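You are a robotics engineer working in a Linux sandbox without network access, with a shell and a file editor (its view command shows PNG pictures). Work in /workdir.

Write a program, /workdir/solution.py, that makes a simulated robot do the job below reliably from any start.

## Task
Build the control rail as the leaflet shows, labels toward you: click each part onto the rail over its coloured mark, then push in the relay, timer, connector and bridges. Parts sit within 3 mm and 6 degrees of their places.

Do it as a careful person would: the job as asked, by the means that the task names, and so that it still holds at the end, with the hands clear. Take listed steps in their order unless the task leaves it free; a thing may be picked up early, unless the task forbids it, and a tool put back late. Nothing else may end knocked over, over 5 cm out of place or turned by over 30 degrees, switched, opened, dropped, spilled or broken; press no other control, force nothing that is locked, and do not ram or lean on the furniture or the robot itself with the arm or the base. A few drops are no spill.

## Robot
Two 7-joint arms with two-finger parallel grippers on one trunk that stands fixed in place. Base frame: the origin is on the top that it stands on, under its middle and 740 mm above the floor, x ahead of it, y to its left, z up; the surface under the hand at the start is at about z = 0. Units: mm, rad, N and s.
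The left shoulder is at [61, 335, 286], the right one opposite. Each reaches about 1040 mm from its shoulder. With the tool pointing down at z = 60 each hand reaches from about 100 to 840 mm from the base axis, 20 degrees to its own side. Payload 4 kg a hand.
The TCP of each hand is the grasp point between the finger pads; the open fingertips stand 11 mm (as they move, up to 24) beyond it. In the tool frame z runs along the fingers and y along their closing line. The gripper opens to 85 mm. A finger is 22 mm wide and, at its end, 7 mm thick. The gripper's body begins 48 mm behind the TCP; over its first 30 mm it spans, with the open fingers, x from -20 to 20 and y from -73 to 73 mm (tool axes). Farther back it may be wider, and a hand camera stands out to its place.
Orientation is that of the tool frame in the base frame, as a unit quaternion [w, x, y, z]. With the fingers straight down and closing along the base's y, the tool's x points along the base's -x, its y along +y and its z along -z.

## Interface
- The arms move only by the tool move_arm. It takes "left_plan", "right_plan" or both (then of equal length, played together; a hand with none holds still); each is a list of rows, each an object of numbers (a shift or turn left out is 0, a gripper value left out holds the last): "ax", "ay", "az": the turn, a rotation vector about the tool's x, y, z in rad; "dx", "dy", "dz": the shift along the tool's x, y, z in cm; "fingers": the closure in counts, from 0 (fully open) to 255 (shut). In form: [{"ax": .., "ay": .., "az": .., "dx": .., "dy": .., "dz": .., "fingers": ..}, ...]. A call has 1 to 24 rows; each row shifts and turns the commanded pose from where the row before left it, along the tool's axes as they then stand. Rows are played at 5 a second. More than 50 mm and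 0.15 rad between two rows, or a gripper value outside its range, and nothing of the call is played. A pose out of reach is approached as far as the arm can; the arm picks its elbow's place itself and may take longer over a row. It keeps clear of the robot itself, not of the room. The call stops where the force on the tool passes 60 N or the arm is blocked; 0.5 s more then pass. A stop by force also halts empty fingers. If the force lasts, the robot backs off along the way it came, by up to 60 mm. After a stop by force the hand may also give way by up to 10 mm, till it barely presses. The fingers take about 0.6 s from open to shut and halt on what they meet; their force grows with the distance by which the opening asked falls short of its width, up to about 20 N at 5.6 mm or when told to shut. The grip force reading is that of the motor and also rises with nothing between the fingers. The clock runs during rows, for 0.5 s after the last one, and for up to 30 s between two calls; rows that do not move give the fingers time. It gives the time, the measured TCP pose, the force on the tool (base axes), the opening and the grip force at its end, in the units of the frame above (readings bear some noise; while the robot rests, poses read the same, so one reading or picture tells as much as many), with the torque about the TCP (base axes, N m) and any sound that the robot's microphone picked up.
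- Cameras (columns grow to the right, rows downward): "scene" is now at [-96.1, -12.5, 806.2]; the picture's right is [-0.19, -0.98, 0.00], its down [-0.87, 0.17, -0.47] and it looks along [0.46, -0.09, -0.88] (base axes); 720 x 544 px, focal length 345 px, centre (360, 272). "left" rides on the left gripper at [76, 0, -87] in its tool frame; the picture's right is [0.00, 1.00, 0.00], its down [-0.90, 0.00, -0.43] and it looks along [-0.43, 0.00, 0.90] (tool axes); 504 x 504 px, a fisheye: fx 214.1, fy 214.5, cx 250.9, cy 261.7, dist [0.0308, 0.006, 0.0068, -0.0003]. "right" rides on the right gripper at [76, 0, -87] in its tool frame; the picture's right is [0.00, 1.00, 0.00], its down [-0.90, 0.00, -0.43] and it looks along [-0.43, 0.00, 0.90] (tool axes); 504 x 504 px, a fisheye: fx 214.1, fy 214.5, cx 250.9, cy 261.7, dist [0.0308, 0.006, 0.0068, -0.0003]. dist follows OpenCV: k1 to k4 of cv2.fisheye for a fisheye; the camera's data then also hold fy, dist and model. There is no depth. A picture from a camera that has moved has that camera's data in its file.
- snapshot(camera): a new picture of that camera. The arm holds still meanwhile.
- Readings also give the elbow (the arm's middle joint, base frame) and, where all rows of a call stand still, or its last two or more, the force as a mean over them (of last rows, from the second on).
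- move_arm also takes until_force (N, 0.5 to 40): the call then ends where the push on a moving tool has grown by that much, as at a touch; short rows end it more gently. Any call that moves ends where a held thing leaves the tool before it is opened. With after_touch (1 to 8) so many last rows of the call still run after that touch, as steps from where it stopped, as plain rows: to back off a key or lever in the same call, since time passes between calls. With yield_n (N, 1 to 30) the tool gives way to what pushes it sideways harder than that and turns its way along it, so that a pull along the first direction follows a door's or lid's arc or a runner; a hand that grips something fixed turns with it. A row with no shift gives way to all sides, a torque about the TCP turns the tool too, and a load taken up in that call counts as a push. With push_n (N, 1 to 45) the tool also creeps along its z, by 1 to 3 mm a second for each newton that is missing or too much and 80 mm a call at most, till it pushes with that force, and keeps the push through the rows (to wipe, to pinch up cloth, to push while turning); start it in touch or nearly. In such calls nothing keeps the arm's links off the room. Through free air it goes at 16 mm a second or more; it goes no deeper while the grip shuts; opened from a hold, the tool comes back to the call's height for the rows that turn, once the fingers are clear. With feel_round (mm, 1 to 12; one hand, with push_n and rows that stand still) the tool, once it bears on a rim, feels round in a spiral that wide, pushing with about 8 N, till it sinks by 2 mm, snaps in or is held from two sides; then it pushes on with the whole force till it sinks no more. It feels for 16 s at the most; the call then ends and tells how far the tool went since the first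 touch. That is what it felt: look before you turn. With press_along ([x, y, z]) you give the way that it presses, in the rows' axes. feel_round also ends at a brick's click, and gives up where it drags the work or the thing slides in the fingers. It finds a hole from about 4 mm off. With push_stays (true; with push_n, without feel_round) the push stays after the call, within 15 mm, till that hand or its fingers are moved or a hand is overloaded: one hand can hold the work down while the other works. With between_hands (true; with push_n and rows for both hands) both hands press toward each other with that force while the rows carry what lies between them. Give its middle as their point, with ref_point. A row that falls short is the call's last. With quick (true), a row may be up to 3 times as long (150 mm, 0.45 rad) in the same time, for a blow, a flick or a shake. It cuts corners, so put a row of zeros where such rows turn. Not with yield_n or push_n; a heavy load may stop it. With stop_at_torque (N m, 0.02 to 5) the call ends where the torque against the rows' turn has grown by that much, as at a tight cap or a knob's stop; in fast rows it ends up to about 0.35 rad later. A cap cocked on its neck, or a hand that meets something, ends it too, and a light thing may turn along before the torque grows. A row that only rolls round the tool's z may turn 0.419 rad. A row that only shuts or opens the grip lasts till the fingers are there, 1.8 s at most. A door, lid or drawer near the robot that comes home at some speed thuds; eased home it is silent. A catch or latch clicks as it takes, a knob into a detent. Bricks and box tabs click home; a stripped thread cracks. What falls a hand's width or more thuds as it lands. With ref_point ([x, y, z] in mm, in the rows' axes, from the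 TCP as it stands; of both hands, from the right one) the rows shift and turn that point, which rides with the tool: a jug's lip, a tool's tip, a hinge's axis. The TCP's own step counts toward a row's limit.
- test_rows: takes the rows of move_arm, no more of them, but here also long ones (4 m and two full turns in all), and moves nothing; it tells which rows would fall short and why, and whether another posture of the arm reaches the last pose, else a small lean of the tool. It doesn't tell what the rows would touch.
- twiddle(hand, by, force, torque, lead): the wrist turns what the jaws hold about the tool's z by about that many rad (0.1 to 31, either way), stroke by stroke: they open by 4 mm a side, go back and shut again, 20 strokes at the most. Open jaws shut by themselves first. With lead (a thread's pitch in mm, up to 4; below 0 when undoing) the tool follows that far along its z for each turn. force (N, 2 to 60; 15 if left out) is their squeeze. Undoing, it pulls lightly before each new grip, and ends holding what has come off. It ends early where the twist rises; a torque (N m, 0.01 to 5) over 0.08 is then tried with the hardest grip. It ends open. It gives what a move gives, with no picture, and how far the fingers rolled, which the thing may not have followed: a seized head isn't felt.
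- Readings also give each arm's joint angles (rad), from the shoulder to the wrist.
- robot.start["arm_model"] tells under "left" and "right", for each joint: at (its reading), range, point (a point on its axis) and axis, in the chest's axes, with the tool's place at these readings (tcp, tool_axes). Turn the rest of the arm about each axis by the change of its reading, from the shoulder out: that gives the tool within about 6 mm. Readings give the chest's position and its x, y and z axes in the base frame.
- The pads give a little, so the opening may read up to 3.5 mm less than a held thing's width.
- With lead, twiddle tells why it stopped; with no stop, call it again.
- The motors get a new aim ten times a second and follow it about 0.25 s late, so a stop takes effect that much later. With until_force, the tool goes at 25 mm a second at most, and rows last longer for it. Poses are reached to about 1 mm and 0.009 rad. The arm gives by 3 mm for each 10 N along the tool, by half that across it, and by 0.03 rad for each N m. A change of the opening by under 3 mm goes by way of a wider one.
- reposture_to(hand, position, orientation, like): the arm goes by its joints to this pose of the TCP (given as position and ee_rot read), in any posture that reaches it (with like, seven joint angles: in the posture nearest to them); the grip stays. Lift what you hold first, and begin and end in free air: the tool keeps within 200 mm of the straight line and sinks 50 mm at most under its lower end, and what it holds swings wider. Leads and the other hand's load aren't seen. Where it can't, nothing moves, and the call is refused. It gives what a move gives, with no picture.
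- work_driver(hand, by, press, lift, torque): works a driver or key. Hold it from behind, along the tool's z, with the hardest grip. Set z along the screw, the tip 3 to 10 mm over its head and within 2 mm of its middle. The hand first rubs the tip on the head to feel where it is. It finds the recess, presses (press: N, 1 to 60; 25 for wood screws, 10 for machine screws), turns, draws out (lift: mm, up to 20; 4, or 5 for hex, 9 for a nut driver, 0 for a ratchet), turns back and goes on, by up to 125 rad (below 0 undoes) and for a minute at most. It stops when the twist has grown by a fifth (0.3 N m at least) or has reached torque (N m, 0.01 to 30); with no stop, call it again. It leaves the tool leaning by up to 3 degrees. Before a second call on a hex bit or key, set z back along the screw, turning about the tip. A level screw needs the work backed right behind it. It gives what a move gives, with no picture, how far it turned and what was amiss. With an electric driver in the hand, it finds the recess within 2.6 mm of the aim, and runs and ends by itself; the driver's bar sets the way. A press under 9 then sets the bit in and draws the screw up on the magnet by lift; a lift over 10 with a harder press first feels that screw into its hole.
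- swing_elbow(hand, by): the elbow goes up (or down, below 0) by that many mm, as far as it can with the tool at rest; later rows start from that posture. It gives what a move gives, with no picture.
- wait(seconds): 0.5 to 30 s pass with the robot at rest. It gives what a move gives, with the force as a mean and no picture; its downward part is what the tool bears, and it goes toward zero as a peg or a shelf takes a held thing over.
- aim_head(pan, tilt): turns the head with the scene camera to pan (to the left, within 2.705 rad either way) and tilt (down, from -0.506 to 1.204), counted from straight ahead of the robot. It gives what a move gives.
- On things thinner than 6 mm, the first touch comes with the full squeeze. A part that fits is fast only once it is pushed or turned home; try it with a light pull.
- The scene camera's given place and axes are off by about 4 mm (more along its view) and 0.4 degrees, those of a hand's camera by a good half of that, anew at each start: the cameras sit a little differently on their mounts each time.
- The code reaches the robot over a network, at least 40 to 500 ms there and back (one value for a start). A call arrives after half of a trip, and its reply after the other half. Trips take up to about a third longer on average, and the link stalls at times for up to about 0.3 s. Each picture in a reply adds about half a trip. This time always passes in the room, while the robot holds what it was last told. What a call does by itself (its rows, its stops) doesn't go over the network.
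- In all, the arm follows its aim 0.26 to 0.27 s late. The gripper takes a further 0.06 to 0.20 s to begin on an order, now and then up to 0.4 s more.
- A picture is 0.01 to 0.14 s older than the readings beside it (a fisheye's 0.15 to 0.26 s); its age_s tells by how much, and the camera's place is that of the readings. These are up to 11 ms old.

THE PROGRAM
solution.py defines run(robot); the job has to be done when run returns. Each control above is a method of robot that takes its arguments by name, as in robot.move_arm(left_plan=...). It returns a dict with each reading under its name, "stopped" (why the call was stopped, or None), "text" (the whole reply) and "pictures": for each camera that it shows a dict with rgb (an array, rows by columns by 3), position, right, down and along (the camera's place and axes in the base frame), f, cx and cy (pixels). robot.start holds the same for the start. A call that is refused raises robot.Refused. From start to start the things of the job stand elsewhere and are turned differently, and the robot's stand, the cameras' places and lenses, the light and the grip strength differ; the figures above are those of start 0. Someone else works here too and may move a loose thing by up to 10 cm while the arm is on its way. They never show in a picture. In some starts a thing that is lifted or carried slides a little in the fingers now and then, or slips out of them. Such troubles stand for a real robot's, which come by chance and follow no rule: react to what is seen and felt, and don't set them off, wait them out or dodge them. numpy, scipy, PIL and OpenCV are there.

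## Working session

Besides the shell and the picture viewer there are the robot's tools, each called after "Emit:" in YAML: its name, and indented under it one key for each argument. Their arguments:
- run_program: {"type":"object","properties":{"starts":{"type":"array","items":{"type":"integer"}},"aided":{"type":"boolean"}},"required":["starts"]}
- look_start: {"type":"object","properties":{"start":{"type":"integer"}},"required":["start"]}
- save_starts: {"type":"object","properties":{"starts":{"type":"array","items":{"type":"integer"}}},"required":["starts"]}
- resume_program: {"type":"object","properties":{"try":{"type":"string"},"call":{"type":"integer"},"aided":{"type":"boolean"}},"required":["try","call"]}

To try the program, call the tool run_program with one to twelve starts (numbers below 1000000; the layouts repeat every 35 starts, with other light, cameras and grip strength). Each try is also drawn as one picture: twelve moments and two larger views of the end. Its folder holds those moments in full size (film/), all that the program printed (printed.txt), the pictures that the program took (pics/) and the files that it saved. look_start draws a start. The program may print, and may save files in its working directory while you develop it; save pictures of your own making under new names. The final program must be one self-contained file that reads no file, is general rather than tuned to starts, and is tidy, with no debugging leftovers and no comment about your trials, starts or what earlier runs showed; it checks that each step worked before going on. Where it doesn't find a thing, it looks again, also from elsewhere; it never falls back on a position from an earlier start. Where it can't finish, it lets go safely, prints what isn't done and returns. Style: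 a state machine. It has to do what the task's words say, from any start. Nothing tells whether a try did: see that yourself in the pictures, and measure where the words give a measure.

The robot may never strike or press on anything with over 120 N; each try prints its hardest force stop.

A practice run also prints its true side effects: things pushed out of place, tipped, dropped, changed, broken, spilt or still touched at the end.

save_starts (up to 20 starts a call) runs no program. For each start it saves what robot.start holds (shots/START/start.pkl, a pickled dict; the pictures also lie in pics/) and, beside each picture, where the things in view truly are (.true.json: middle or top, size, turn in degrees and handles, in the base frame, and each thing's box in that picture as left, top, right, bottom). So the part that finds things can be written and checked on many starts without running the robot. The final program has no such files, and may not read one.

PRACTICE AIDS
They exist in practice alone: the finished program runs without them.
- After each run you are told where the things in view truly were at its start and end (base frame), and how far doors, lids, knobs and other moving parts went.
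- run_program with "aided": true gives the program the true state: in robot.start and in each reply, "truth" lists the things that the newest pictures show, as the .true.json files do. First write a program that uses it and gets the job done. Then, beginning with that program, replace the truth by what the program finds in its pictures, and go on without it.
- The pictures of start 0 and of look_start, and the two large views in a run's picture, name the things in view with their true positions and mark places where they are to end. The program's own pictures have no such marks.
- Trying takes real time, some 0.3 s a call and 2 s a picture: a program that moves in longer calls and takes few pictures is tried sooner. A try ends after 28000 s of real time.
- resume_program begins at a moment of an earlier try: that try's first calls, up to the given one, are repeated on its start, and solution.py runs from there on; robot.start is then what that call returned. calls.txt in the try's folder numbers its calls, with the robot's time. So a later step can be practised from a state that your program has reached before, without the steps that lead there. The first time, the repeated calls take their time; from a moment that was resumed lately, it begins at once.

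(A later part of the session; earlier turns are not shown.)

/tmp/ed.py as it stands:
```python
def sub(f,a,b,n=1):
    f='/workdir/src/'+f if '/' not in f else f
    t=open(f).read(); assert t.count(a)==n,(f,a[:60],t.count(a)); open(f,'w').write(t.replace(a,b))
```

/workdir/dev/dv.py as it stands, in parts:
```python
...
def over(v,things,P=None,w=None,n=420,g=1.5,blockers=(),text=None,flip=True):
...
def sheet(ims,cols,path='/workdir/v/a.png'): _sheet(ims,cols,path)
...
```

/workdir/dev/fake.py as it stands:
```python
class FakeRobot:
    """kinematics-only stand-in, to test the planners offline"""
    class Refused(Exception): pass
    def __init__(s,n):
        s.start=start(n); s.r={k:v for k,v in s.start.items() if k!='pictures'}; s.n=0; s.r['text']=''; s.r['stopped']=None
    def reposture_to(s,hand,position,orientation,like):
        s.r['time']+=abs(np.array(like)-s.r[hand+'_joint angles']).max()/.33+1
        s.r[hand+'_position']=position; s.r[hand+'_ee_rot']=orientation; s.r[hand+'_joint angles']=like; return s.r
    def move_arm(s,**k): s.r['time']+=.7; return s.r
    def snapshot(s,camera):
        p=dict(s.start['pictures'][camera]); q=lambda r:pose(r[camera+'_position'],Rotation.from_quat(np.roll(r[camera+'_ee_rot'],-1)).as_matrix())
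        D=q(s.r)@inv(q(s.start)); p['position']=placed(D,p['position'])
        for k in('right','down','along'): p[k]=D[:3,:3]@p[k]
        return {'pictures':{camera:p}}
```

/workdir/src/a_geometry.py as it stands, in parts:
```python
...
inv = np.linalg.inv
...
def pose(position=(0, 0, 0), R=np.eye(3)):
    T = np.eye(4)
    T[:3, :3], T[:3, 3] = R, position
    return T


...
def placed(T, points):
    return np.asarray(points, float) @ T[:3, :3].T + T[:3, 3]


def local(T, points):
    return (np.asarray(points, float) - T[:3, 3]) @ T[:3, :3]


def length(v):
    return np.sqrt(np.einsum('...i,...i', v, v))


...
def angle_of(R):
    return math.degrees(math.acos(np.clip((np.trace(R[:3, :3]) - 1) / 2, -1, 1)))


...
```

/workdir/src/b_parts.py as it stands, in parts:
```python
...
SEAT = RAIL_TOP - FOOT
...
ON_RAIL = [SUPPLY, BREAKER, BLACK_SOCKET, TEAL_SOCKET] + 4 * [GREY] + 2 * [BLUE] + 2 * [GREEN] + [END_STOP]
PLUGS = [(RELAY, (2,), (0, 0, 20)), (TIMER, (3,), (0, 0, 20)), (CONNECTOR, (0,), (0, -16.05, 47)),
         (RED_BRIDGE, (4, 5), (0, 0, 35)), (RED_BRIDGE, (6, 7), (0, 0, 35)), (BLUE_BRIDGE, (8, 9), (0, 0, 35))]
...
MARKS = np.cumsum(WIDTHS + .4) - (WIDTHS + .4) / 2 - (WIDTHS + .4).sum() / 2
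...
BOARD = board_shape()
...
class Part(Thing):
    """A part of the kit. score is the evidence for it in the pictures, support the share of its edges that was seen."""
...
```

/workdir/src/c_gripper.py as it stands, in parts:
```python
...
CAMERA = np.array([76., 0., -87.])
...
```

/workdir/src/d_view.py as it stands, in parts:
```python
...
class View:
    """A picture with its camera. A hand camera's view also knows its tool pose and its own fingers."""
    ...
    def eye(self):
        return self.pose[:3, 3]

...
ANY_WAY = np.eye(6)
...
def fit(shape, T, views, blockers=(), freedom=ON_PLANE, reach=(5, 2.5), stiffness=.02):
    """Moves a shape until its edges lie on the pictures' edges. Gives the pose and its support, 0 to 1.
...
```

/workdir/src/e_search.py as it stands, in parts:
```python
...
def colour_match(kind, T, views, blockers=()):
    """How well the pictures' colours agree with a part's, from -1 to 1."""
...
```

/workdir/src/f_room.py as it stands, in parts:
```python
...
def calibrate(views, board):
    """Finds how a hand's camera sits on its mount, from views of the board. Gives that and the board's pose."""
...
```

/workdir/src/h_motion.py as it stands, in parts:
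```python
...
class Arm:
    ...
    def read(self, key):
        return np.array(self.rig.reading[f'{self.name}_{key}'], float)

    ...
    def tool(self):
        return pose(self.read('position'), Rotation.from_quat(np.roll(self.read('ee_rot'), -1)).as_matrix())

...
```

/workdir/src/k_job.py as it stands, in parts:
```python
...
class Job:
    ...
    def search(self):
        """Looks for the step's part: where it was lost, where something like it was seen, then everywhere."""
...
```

```bash
cd /workdir && cat > dev/plugs.py <<'E'
"""plugs.py RUNPREFIX... : relay, timer, connector against their places, from the last open-handed views over the rail"""
import sys; ARGS=sys.argv[1:]
exec(open('/workdir/dev/dv.py').read())
CAM=pose(CAMERA,Rotation.from_matrix(np.array([[0,1,0],[-.9,0,-.43],[-.43,0,.9]]).T).as_matrix())
def load(f):
    c=json.load(open(f[:-4]+'.json')); c['rgb']=cv2.imread(f)[...,::-1]; g=View(c).given
    v=View(c,np.eye(4),g@inv(CAM),85.); v.name=f[:-4].split('_')[-1]; return v
rail=[pose((m,0,SEAT)) for m in MARKS]
allp=list(zip(ON_RAIL,rail))+[(k,pose(np.mean([rail[i][:3,3] for i in h],0)+s)) for k,h,s in PLUGS]
res=[]; KEEP={}
for r in sorted(sum([glob.glob('/workdir/runs/%s*'%a) for a in ARGS],[])):
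    if not os.path.exists(r+'/calls.txt'): continue
    calls=[l.split()[3] for l in open(r+'/calls.txt')]+['reposture_to']
    snaps=[i for i,c in enumerate(calls) if c=='snapshot']
    pics=sorted((p for p in glob.glob(r+'/pics/*.png') if int(os.path.basename(p).split('_')[0])),key=lambda p:int(os.path.basename(p).split('_')[0]))
    M={}
    for n in('left','right'):
        C=[load(p) for p in pics if n in p][:3] if 0 else [load(p) for p in [p for p in pics if p.endswith(n+'.png')][:3]]
        M[n],B0,_=max((calibrate(C,b) for b in map(find_board,C) if b is not None),key=lambda x:x[2])
    V=[load(p) for i,p in list(zip(snaps,pics))[-60:] if calls[i+1]=='reposture_to' and set(calls[i-8:i])=={'move_arm'}]
    V=[v for v in V if v.tool[2,2]<-.98 and v.tool[2,3]<145 and abs(local(B0,v.tool[:3,3])[1])<25][-6:]
    for v in V: v.pose=v.given@M[v.name]
    parts=[Part(k,B0@T) for k,T in allp]; B,_=fit(BOARD,B0,V,parts,reach=(5,2.5,2)); parts=[Part(k,B@T) for k,T in allp]
    out=[]; row=[]
    for n,p in enumerate(parts[13:17]):
        T,s=fit(p.shape,p.pose,V[n:],[o for o in parts if o is not p],ANY_WAY,(4,2.5,2),.1)
        d=local(p.pose,placed(T,p.shape.middle))-p.shape.middle; a=angle_of(inv(p.pose)@T)
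        out.append('%s %.1fmm dz%+.1f %4.1fdeg s%.2f'%(p.kind.name[:5],length(d),d[2],a,s)); row.append((length(d),a))
    res.append(row); KEEP[r]=(V,parts); print(os.path.basename(r)[9:],len(V),' | '.join(out))
res=np.array(res); print('median',np.median(res,0).tolist()); print('worst',res.max(0).round(1).tolist())
E
python dev/plugs.py 023_ 024_ 025_
```

```text
1015 6 relay 1.7mm dz-1.1  4.3deg s0.51 | timer 1.2mm dz+1.0  1.4deg s0.48 | conne 0.8mm dz+0.1  3.3deg s0.39 | red b 1.5mm dz+1.1  2.2deg s0.42
1022 6 relay 1.0mm dz+0.2  3.0deg s0.60 | timer 2.1mm dz+1.9  5.9deg s0.52 | conne 1.3mm dz+1.2  1.5deg s0.44 | red b 1.7mm dz-0.1  1.9deg s0.34
1023 6 relay 2.1mm dz-1.1  2.7deg s0.70 | timer 1.8mm dz-0.1  5.4deg s0.59 | conne 1.8mm dz-0.3  1.9deg s0.53 | red b 1.4mm dz-0.4  5.2deg s0.55
1026 6 relay 3.5mm dz+0.7  8.2deg s0.60 | timer 2.3mm dz-1.0  4.2deg s0.49 | conne 2.5mm dz-1.0  3.8deg s0.33 | red b 4.9mm dz-3.6  5.5deg s0.40
1027 6 relay 1.4mm dz-0.2  3.7deg s0.58 | timer 1.5mm dz-0.1  4.5deg s0.62 | conne 0.9mm dz+0.6  3.0deg s0.45 | red b 0.8mm dz-0.0  2.5deg s0.50
1028 6 relay 1.0mm dz+0.5  3.0deg s0.37 | timer 4.8mm dz-0.3 12.5deg s0.42 | conne 2.7mm dz-2.2  9.6deg s0.36 | red b 7.4mm dz-3.7  3.5deg s0.26
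1029 6 relay 3.2mm dz+0.3  8.7deg s0.40 | timer 2.1mm dz-0.2  5.2deg s0.38 | conne 1.0mm dz+0.6  6.5deg s0.38 | red b 4.2mm dz+3.7 11.4deg s0.25
1030 6 relay 0.5mm dz-0.1  0.9deg s0.72 | timer 1.0mm dz+0.3  2.0deg s0.61 | conne 1.2mm dz+1.2  3.1deg s0.48 | red b 2.2mm dz+1.0  4.8deg s0.54
1031 6 relay 0.7mm dz+0.1  1.9deg s0.60 | timer 1.0mm dz+0.3  2.2deg s0.57 | conne 1.0mm dz+0.9  3.1deg s0.48 | red b 0.8mm dz-0.3  4.7deg s0.43
1032 6 relay 0.7mm dz+0.4  1.5deg s0.56 | timer 1.1mm dz+0.4  4.0deg s0.57 | conne 1.1mm dz+1.1  3.1deg s0.44 | red b 3.8mm dz+3.5  1.9deg s0.45
1033 6 relay 1.0mm dz+0.5  1.9deg s0.53 | timer 0.8mm dz+0.7  1.0deg s0.49 | conne 1.5mm dz+0.7  3.5deg s0.46 | red b 1.1mm dz-0.3  2.1deg s0.45
1034 6 relay 0.7mm dz-0.3  1.3deg s0.53 | timer 1.5mm dz+1.2  2.5deg s0.54 | conne 0.7mm dz+0.3  5.5deg s0.39 | red b 1.4mm dz+0.7  2.7deg s0.45
1035 6 relay 1.5mm dz+0.7  1.3deg s0.59 | timer 1.1mm dz+0.2  4.8deg s0.52 | conne 0.8mm dz+0.8  1.4deg s0.44 | red b 2.5mm dz-0.3  6.2deg s0.38
1036 6 relay 1.3mm dz-0.3  3.1deg s0.61 | timer 1.5mm dz-0.4  4.3deg s0.52 | conne 2.1mm dz-0.8  1.9deg s0.46 | red b 3.3mm dz+2.3 11.2deg s0.34
1037 6 relay 0.9mm dz+0.8  0.6deg s0.59 | timer 0.6mm dz+0.1  1.5deg s0.50 | conne 1.8mm dz+0.1  2.9deg s0.44 | red b 2.7mm dz+2.2  5.4deg s0.33
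1038 6 relay 2.0mm dz+2.0  1.3deg s0.70 | timer 2.0mm dz+1.3  1.9deg s0.51 | conne 1.3mm dz+1.3  1.8deg s0.43 | red b 1.0mm dz-0.4  1.5deg s0.43
1039 6 relay 0.8mm dz+0.8  1.4deg s0.43 | timer 1.4mm dz+0.9  1.0deg s0.39 | conne 1.8mm dz+0.9  5.7deg s0.35 | red b 4.1mm dz+3.9 11.0deg s0.24
1040 6 relay 2.1mm dz+2.1  1.4deg s0.68 | timer 1.5mm dz+1.2  3.2deg s0.57 | conne 2.3mm dz+1.6  5.7deg s0.45 | red b 1.8mm dz+1.3  2.5deg s0.55
1041 6 relay 0.9mm dz+0.8  0.2deg s0.51 | timer 0.9mm dz+0.3  1.5deg s0.44 | conne 1.6mm dz+1.6  2.6deg s0.40 | red b 3.5mm dz+3.3  7.4deg s0.33
1042 6 relay 1.0mm dz+0.7  3.2deg s0.64 | timer 0.5mm dz+0.4  3.5deg s0.56 | conne 1.0mm dz+0.9  4.3deg s0.50 | red b 2.5mm dz+2.1  9.1deg s0.39
1043 6 relay 1.5mm dz+1.3  2.5deg s0.55 | timer 1.4mm dz+0.8  2.5deg s0.53 | conne 1.5mm dz+0.3  6.5deg s0.49 | red b 3.9mm dz+3.4  3.0deg s0.54
1044 3 relay 1.4mm dz+0.2  2.5deg s0.72 | timer 1.5mm dz-0.7  3.3deg s0.71 | conne 2.9mm dz+2.8  2.0deg s0.61 | red b 0.0mm dz+0.0  0.0deg s0.00
1045 6 relay 2.1mm dz+1.8  3.3deg s0.56 | timer 1.4mm dz+1.3  3.1deg s0.53 | conne 0.4mm dz-0.2  8.7deg s0.46 | red b 3.7mm dz-1.4 12.5deg s0.33
1046 6 relay 1.1mm dz+1.0  0.6deg s0.56 | timer 1.8mm dz+0.4  3.0deg s0.54 | conne 1.5mm dz+1.5  2.4deg s0.38 | red b 1.1mm dz-0.2  2.8deg s0.32
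1047 6 relay 2.0mm dz+2.0  1.5deg s0.49 | timer 2.6mm dz+2.1  3.9deg s0.45 | conne 1.2mm dz+0.9  2.5deg s0.36 | red b 2.6mm dz+1.2  3.6deg s0.32
1048 6 relay 4.4mm dz+4.2  1.6deg s0.48 | timer 4.1mm dz-0.6  8.2deg s0.43 | conne 1.2mm dz+0.8  3.4deg s0.43 | red b 3.5mm dz+2.4  7.8deg s0.31
1049 6 relay 1.7mm dz+1.3  1.5deg s0.49 | timer 0.3mm dz+0.3  2.1deg s0.45 | conne 0.4mm dz+0.3  2.2deg s0.40 | red b 1.9mm dz+1.4  1.3deg s0.43
1051 6 relay 2.9mm dz+0.5  8.3deg s0.47 | timer 3.2mm dz+0.5  9.4deg s0.42 | conne 1.5mm dz-0.6  7.5deg s0.32 | red b 4.3mm dz-3.2  6.1deg s0.26
median [[1.3981148105780141, 1.9410108667569559], [1.4842121499308911, 3.2224320281845493], [1.31244459695582, 3.1095144758952027], [2.47138153121033, 4.162718963225442]]
worst [[4.4, 8.7], [4.8, 12.5], [2.9, 9.6], [7.4, 12.5]]
```

```bash
cd /workdir && cat > /tmp/ov.py <<'E'
import sys; sys.argv=['x','023_start1026','024_start1028','024_start1029','025_start1048','025_start1051']
exec(open('/workdir/dev/plugs.py').read())
ims=[]
for r,(V,parts) in KEEP.items():
    P=(parts[13].middle+parts[15].middle)/2*.6+parts[14].middle*.4
    for v in (V[2],V[3],V[-1]):
        ims.append(over(v,parts[13:16],P,1.0*115*v.focal[0]/length(P-v.eye),330,1.1,parts[:13],r[-4:]))
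ims=[ims[3*i+j] for j in range(3) for i in range(5)]
sheet(ims,5)
E
python /tmp/ov.py >/dev/null; grep -h "PRESS \(relay\|timer\|conn\)" runs/02[012]_*/log.txt | python -c "
import sys,re,numpy as np
L=[l for l in sys.stdin if 'True' in l]; A=np.array([[float(x) for x in re.search(r'\[(.*)\]',l).group(1).split()] for l in L]); print(len(A),A.min(0),A.max(0))"
```

```text
102 [-1.5 -1.2 -0.9] [1.5 1.  3.5]
```

View /workdir/v/a.png

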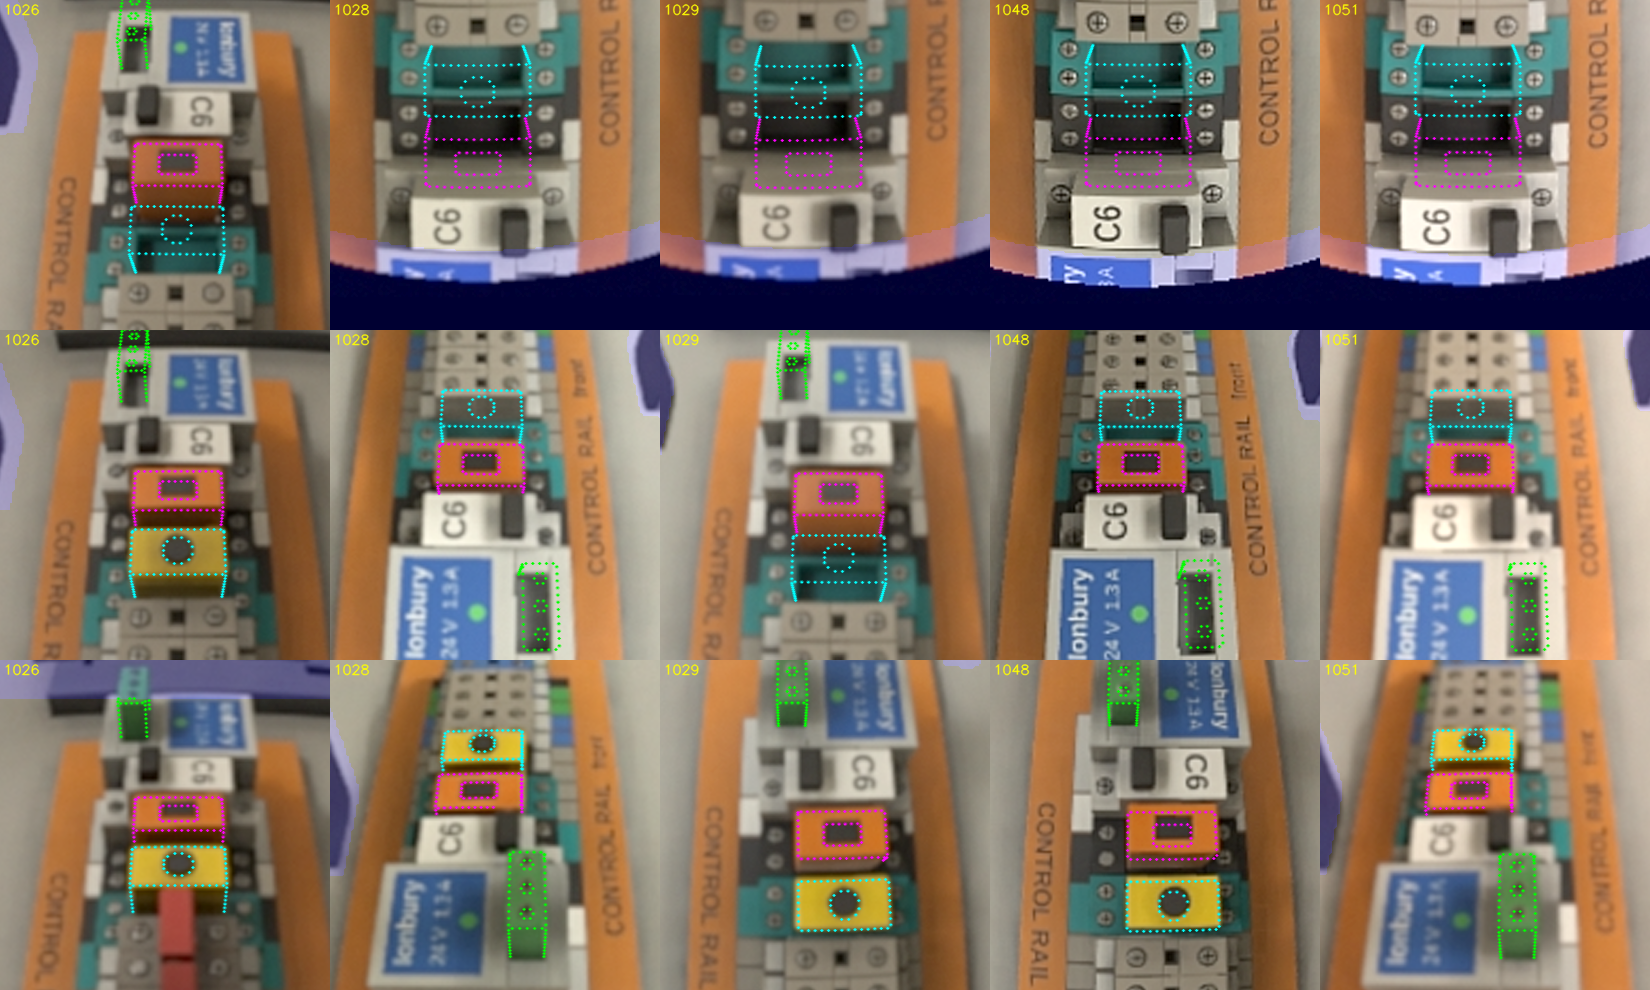

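```bash
cd /workdir && python - <<'E'
exec(open('/tmp/ed.py').read())
sub('dev/plugs.py',"if calls[i+1]=='reposture_to' and set(calls[i-8:i])=={'move_arm'}]","if set(calls[i-10:i])=={'move_arm'}]")
sub('dev/plugs.py',"v.tool[2,3]<145 and","100<v.tool[2,3]<145 and")
sub('dev/plugs.py',"T,s=fit(p.shape,p.pose,V[n:],","W=[v for v in V[n:] if colour_match(p.kind,p.pose,[v],[o for o in parts if o is not p])>.2]; T,s=fit(p.shape,p.pose,W,")
sub('dev/plugs.py',"s%.2f'%(p.kind.name[:5],length(d),d[2],a,s)","s%.2f n%d'%(p.kind.name[:5],length(d),d[2],a,s,len(W))")
E
python dev/plugs.py 023_ 024_ 025_
```

```text
1015 6 relay 0.3mm dz-0.1  1.9deg s0.72 n6 | timer 0.4mm dz-0.1  0.7deg s0.68 n5 | conne 0.7mm dz+0.4  3.2deg s0.57 n4 | red b 1.2mm dz-0.4  3.5deg s0.69 n3
1022 6 relay 0.8mm dz+0.3  2.4deg s0.62 n6 | timer 2.3mm dz+2.3  4.9deg s0.58 n5 | conne 1.5mm dz+1.4  2.1deg s0.53 n4 | red b 4.9mm dz+3.6  2.5deg s0.51 n3
1023 6 relay 2.5mm dz-1.2  2.9deg s0.71 n6 | timer 2.0mm dz-0.0  5.6deg s0.68 n5 | conne 1.9mm dz-0.2  1.5deg s0.63 n3 | red b 2.6mm dz+2.5  3.7deg s0.67 n3
1026 6 relay 3.7mm dz+1.6  8.4deg s0.68 n6 | timer 2.3mm dz-0.4  4.6deg s0.67 n5 | conne 1.7mm dz-0.0  2.7deg s0.57 n4 | red b 2.3mm dz+1.3  2.5deg s0.69 n3
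1027 6 relay 1.1mm dz+0.6  2.7deg s0.66 n6 | timer 0.7mm dz+0.3  2.2deg s0.65 n5 | conne 0.8mm dz+0.7  3.1deg s0.53 n3 | red b 1.0mm dz-0.0  3.6deg s0.52 n3
1028 6 relay 1.3mm dz+0.7  4.5deg s0.63 n6 | timer 2.7mm dz+0.2  8.6deg s0.65 n5 | conne 1.2mm dz+1.0  2.3deg s0.52 n4 | red b 1.2mm dz-0.0  3.5deg s0.66 n3
1029 6 relay 1.8mm dz+1.8  1.3deg s0.60 n6 | timer 1.6mm dz+1.3  1.9deg s0.65 n5 | conne 1.0mm dz-0.9  2.4deg s0.47 n4 | red b 1.4mm dz+0.3  2.2deg s0.67 n3
1030 6 relay 0.7mm dz-0.1  1.2deg s0.73 n6 | timer 1.3mm dz+0.4  1.9deg s0.72 n5 | conne 1.3mm dz+1.3  1.3deg s0.57 n3 | red b 2.2mm dz+1.2  3.0deg s0.74 n3
1031 6 relay 0.7mm dz+0.1  1.6deg s0.70 n6 | timer 0.9mm dz+0.4  1.6deg s0.68 n5 | conne 0.9mm dz+0.8  4.6deg s0.54 n4 | red b 0.7mm dz-0.1  6.4deg s0.53 n3
1032 6 relay 0.5mm dz+0.1  1.2deg s0.64 n6 | timer 1.1mm dz+0.5  1.5deg s0.65 n5 | conne 1.7mm dz+1.1  4.4deg s0.53 n4 | red b 1.3mm dz-0.1  1.5deg s0.61 n3
1033 6 relay 1.0mm dz+0.7  1.9deg s0.70 n6 | timer 1.0mm dz+0.8  0.5deg s0.73 n5 | conne 0.8mm dz+0.5  2.1deg s0.61 n4 | red b 1.0mm dz+0.7  1.8deg s0.70 n3
1034 6 relay 0.4mm dz-0.2  2.6deg s0.66 n5 | timer 1.1mm dz+0.8  3.3deg s0.58 n5 | conne 1.0mm dz+0.7  1.7deg s0.54 n4 | red b 0.7mm dz+0.2  2.4deg s0.66 n3
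1035 6 relay 0.7mm dz+0.5  0.5deg s0.67 n6 | timer 0.5mm dz+0.3  1.0deg s0.68 n5 | conne 0.8mm dz-0.2  1.6deg s0.62 n4 | red b 3.5mm dz+2.9  3.9deg s0.70 n3
1036 6 relay 0.9mm dz-0.0  2.2deg s0.74 n6 | timer 0.7mm dz-0.4  1.0deg s0.71 n5 | conne 1.5mm dz+1.3  1.7deg s0.63 n4 | red b 1.1mm dz-0.7  2.5deg s0.68 n3
1037 6 relay 0.9mm dz+0.9  1.2deg s0.62 n6 | timer 0.4mm dz+0.3  0.7deg s0.59 n5 | conne 7.4mm dz+6.3  5.0deg s0.47 n4 | red b 1.0mm dz+0.4  3.7deg s0.57 n3
1038 6 relay 2.1mm dz+2.0  0.8deg s0.67 n6 | timer 2.0mm dz+1.6  1.0deg s0.61 n5 | conne 1.7mm dz+1.6  2.7deg s0.57 n4 | red b 4.0mm dz+3.4  5.3deg s0.66 n3
1039 6 relay 0.8mm dz+0.8  1.4deg s0.64 n6 | timer 1.3mm dz+1.0  1.6deg s0.61 n5 | conne 1.1mm dz+1.1  1.5deg s0.53 n4 | red b 0.5mm dz+0.0  2.2deg s0.61 n3
1040 6 relay 2.2mm dz+2.2  2.2deg s0.67 n6 | timer 1.5mm dz+1.4  2.5deg s0.67 n5 | conne 2.5mm dz+2.5  2.4deg s0.50 n3 | red b 1.9mm dz+1.4  2.9deg s0.58 n3
1041 6 relay 1.0mm dz+0.9  0.6deg s0.68 n6 | timer 0.7mm dz+0.6  1.9deg s0.67 n5 | conne 1.4mm dz+1.1  3.8deg s0.56 n4 | red b 1.3mm dz+0.3  2.6deg s0.69 n3
1042 6 relay 0.6mm dz+0.5  1.4deg s0.75 n6 | timer 0.2mm dz-0.0  2.3deg s0.75 n5 | conne 0.7mm dz+0.6  2.4deg s0.68 n3 | red b 0.8mm dz-0.1  1.4deg s0.75 n3
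1043 6 relay 1.2mm dz+1.0  1.9deg s0.59 n6 | timer 1.6mm dz+1.2  2.1deg s0.63 n4 | conne 1.4mm dz+0.4  6.0deg s0.54 n3 | red b 1.1mm dz+0.4  2.5deg s0.65 n3
1044 6 relay 4.0mm dz+0.9  8.4deg s0.60 n6 | timer 1.5mm dz-0.7  2.2deg s0.66 n3 | conne 5.3mm dz+3.3  2.2deg s0.58 n1 | red b 5.1mm dz+4.8  6.3deg s0.51 n3
1045 6 relay 1.4mm dz+1.3  2.3deg s0.73 n6 | timer 1.0mm dz+0.8  0.7deg s0.70 n5 | conne 0.8mm dz+0.8  1.2deg s0.62 n4 | red b 0.7mm dz+0.3  0.6deg s0.65 n3
1046 6 relay 1.1mm dz+0.8  1.4deg s0.59 n6 | timer 1.8mm dz+0.2  2.4deg s0.64 n5 | conne 1.8mm dz+1.8  2.0deg s0.46 n4 | red b 3.9mm dz-2.9  4.4deg s0.55 n3
1047 6 relay 1.7mm dz+1.7  0.7deg s0.74 n6 | timer 2.0mm dz+1.9  2.1deg s0.69 n5 | conne 1.9mm dz+1.7  3.7deg s0.56 n3 | red b 0.2mm dz+0.1  2.4deg s0.72 n3
1048 6 relay 3.2mm dz+3.1  0.5deg s0.64 n6 | timer 1.8mm dz+0.2  3.5deg s0.67 n5 | conne 1.6mm dz+1.6  2.1deg s0.66 n4 | red b 2.4mm dz+2.1  2.1deg s0.77 n3
1049 6 relay 1.8mm dz+1.5  1.4deg s0.64 n6 | timer 0.9mm dz+0.4  1.9deg s0.62 n5 | conne 0.7mm dz+0.6  1.9deg s0.55 n4 | red b 1.0mm dz-0.3  3.1deg s0.56 n3
1051 6 relay 1.6mm dz+0.7  3.4deg s0.63 n6 | timer 0.7mm dz+0.3  2.8deg s0.61 n5 | conne 1.4mm dz+1.0  4.7deg s0.51 n4 | red b 1.4mm dz-0.3  3.6deg s0.58 n3
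median [[1.0891790493911881, 1.712596156323188], [1.2094212592324056, 1.990226527325313], [1.4216987463933815, 2.3191084872223895], [1.2588802088112305, 2.785817593683145]]
worst [[4.0, 8.4], [2.7, 8.6], [7.4, 6.0], [5.1, 6.4]]
```

```bash
cd /workdir && cat > /tmp/ov.py <<'E'
import sys; sys.argv=['x','023_start1026','024_start1028','024_start1037','025_start1044','025_start1048']
exec(open('/workdir/dev/plugs.py').read())
ims=[]
for r,(V,parts) in KEEP.items():
    P=(parts[13].middle+parts[15].middle)/2
    for v in (V[2],V[4],V[-1]):
        ims.append(over(v,parts[13:16],P,1.0*115*v.focal[0]/length(P-v.eye),330,1.1,parts[:13],r[-4:]))
ims=[ims[3*i+j] for j in range(3) for i in range(5)]
sheet(ims,5)
E
python /tmp/ov.py >/dev/null; grep "PRESS \(relay\|timer\|conn\)" runs/02[012]_*/log.txt | awk '{z=$NF; gsub(/\]/,"",z); if (z+0>1.6) print}'
```

```text
runs/020_start2/log.txt:   PRESS connector left True snap 1 pops 0 [-0.  -0.3  1.9]
runs/020_start27/log.txt:   PRESS timer left False snap 0 pops 0 [-0.1 -0.1  7.5]
runs/020_start27/log.txt:   PRESS timer left False snap 0 pops 0 [-0.6 -0.3  7.6]
runs/021_start43/log.txt:   PRESS connector right True snap 1 pops 0 [-0.1 -0.2  3.5]
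runs/021_start57/log.txt:   PRESS relay left False snap 0 pops 0 [ 1.  -0.3  7.8]
runs/021_start57/log.txt:   PRESS relay left False snap 0 pops 0 [0.5 0.2 7.6]
runs/021_start69/log.txt:   PRESS relay left False snap 0 pops 1 [2.1 0.7 7.5]
runs/021_start69/log.txt:   PRESS relay left False snap 0 pops 1 [ 1.1 -0.   7.4]
runs/022_start39/log.txt:   PRESS timer left False snap 0 pops 0 [0.2 1.1 7.1]
runs/022_start42/log.txt:   PRESS timer right False snap 0 pops 0 [-0.8  0.6  7.4]
runs/022_start76/log.txt:   PRESS connector right False snap 0 pops 0 [-0.2  0.5  8.5]
```

View /workdir/v/a.png

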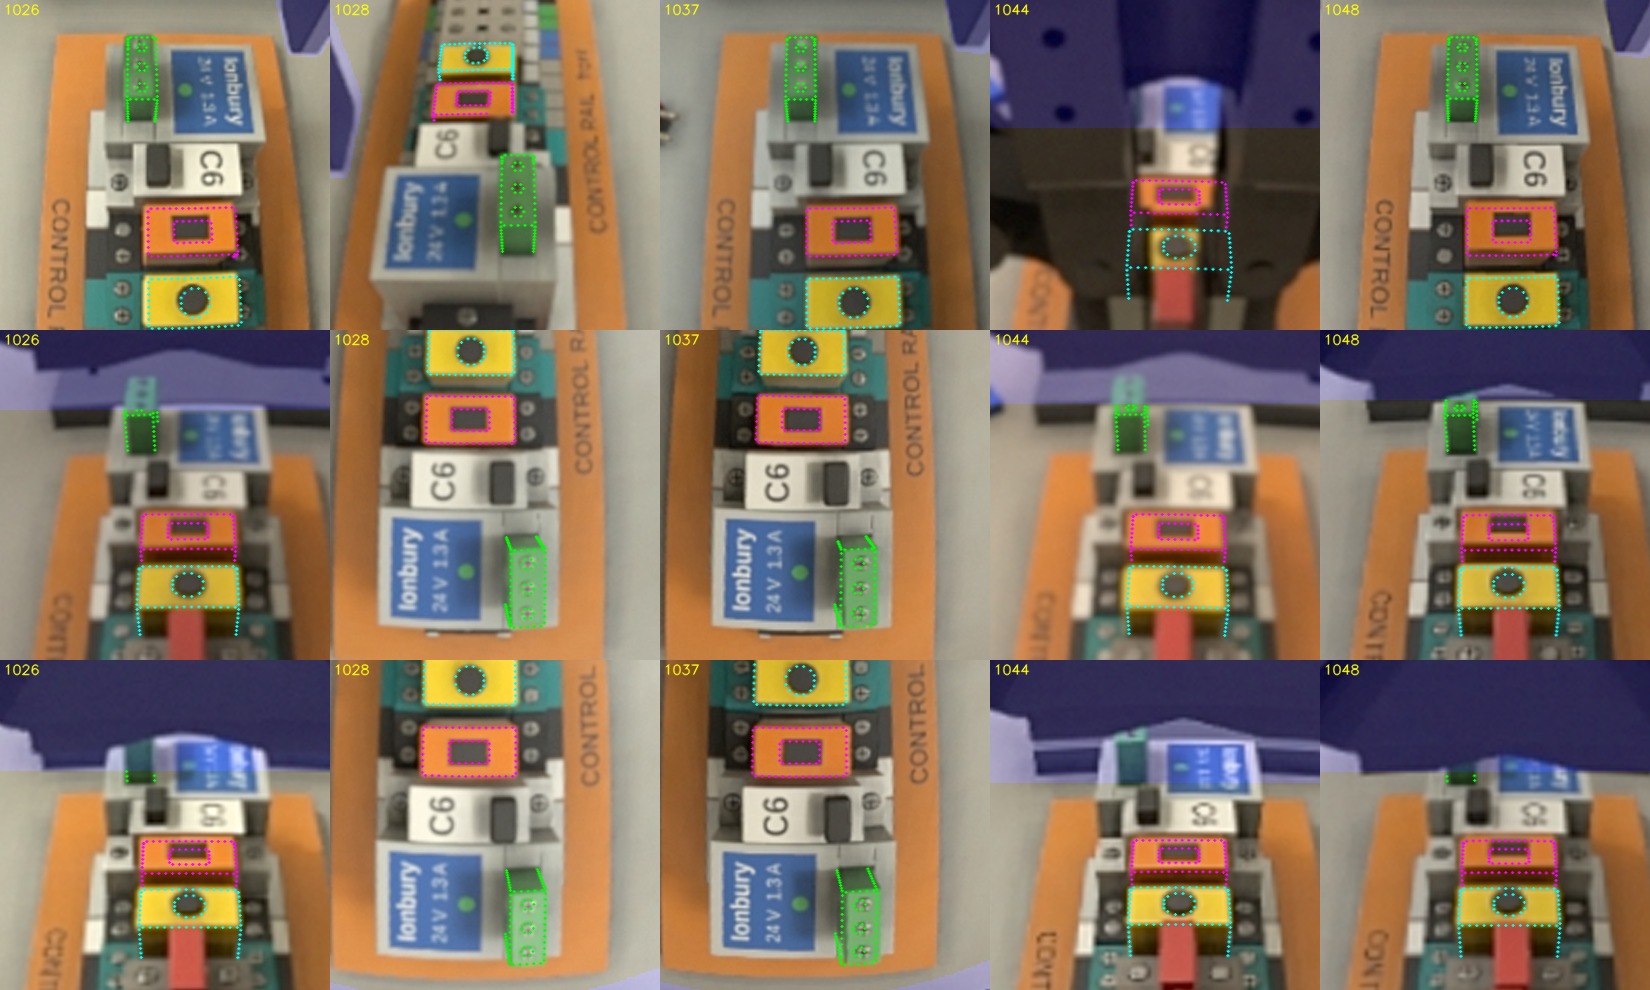

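```bash
cd /workdir && cmp solution.py final_v1.py && echo same; wc -l solution.py; python -m pyflakes solution.py; ls; ls -d */ | head -30; grep -n -i -E "truth|open\(|pickle|trial|start [0-9]" solution.py | head
```

```text
same
2291 solution.py
bak
bak_src_2051
bak_src_2205
bak_src_2340
data
dev
final_v1.py
pics
runs
shots
solution.py
src
start0
tab.py
v
bak/
bak_src_2051/
bak_src_2205/
bak_src_2340/
data/
dev/
pics/
runs/
shots/
src/
start0/
v/
python3.13: No module named pyflakes
```

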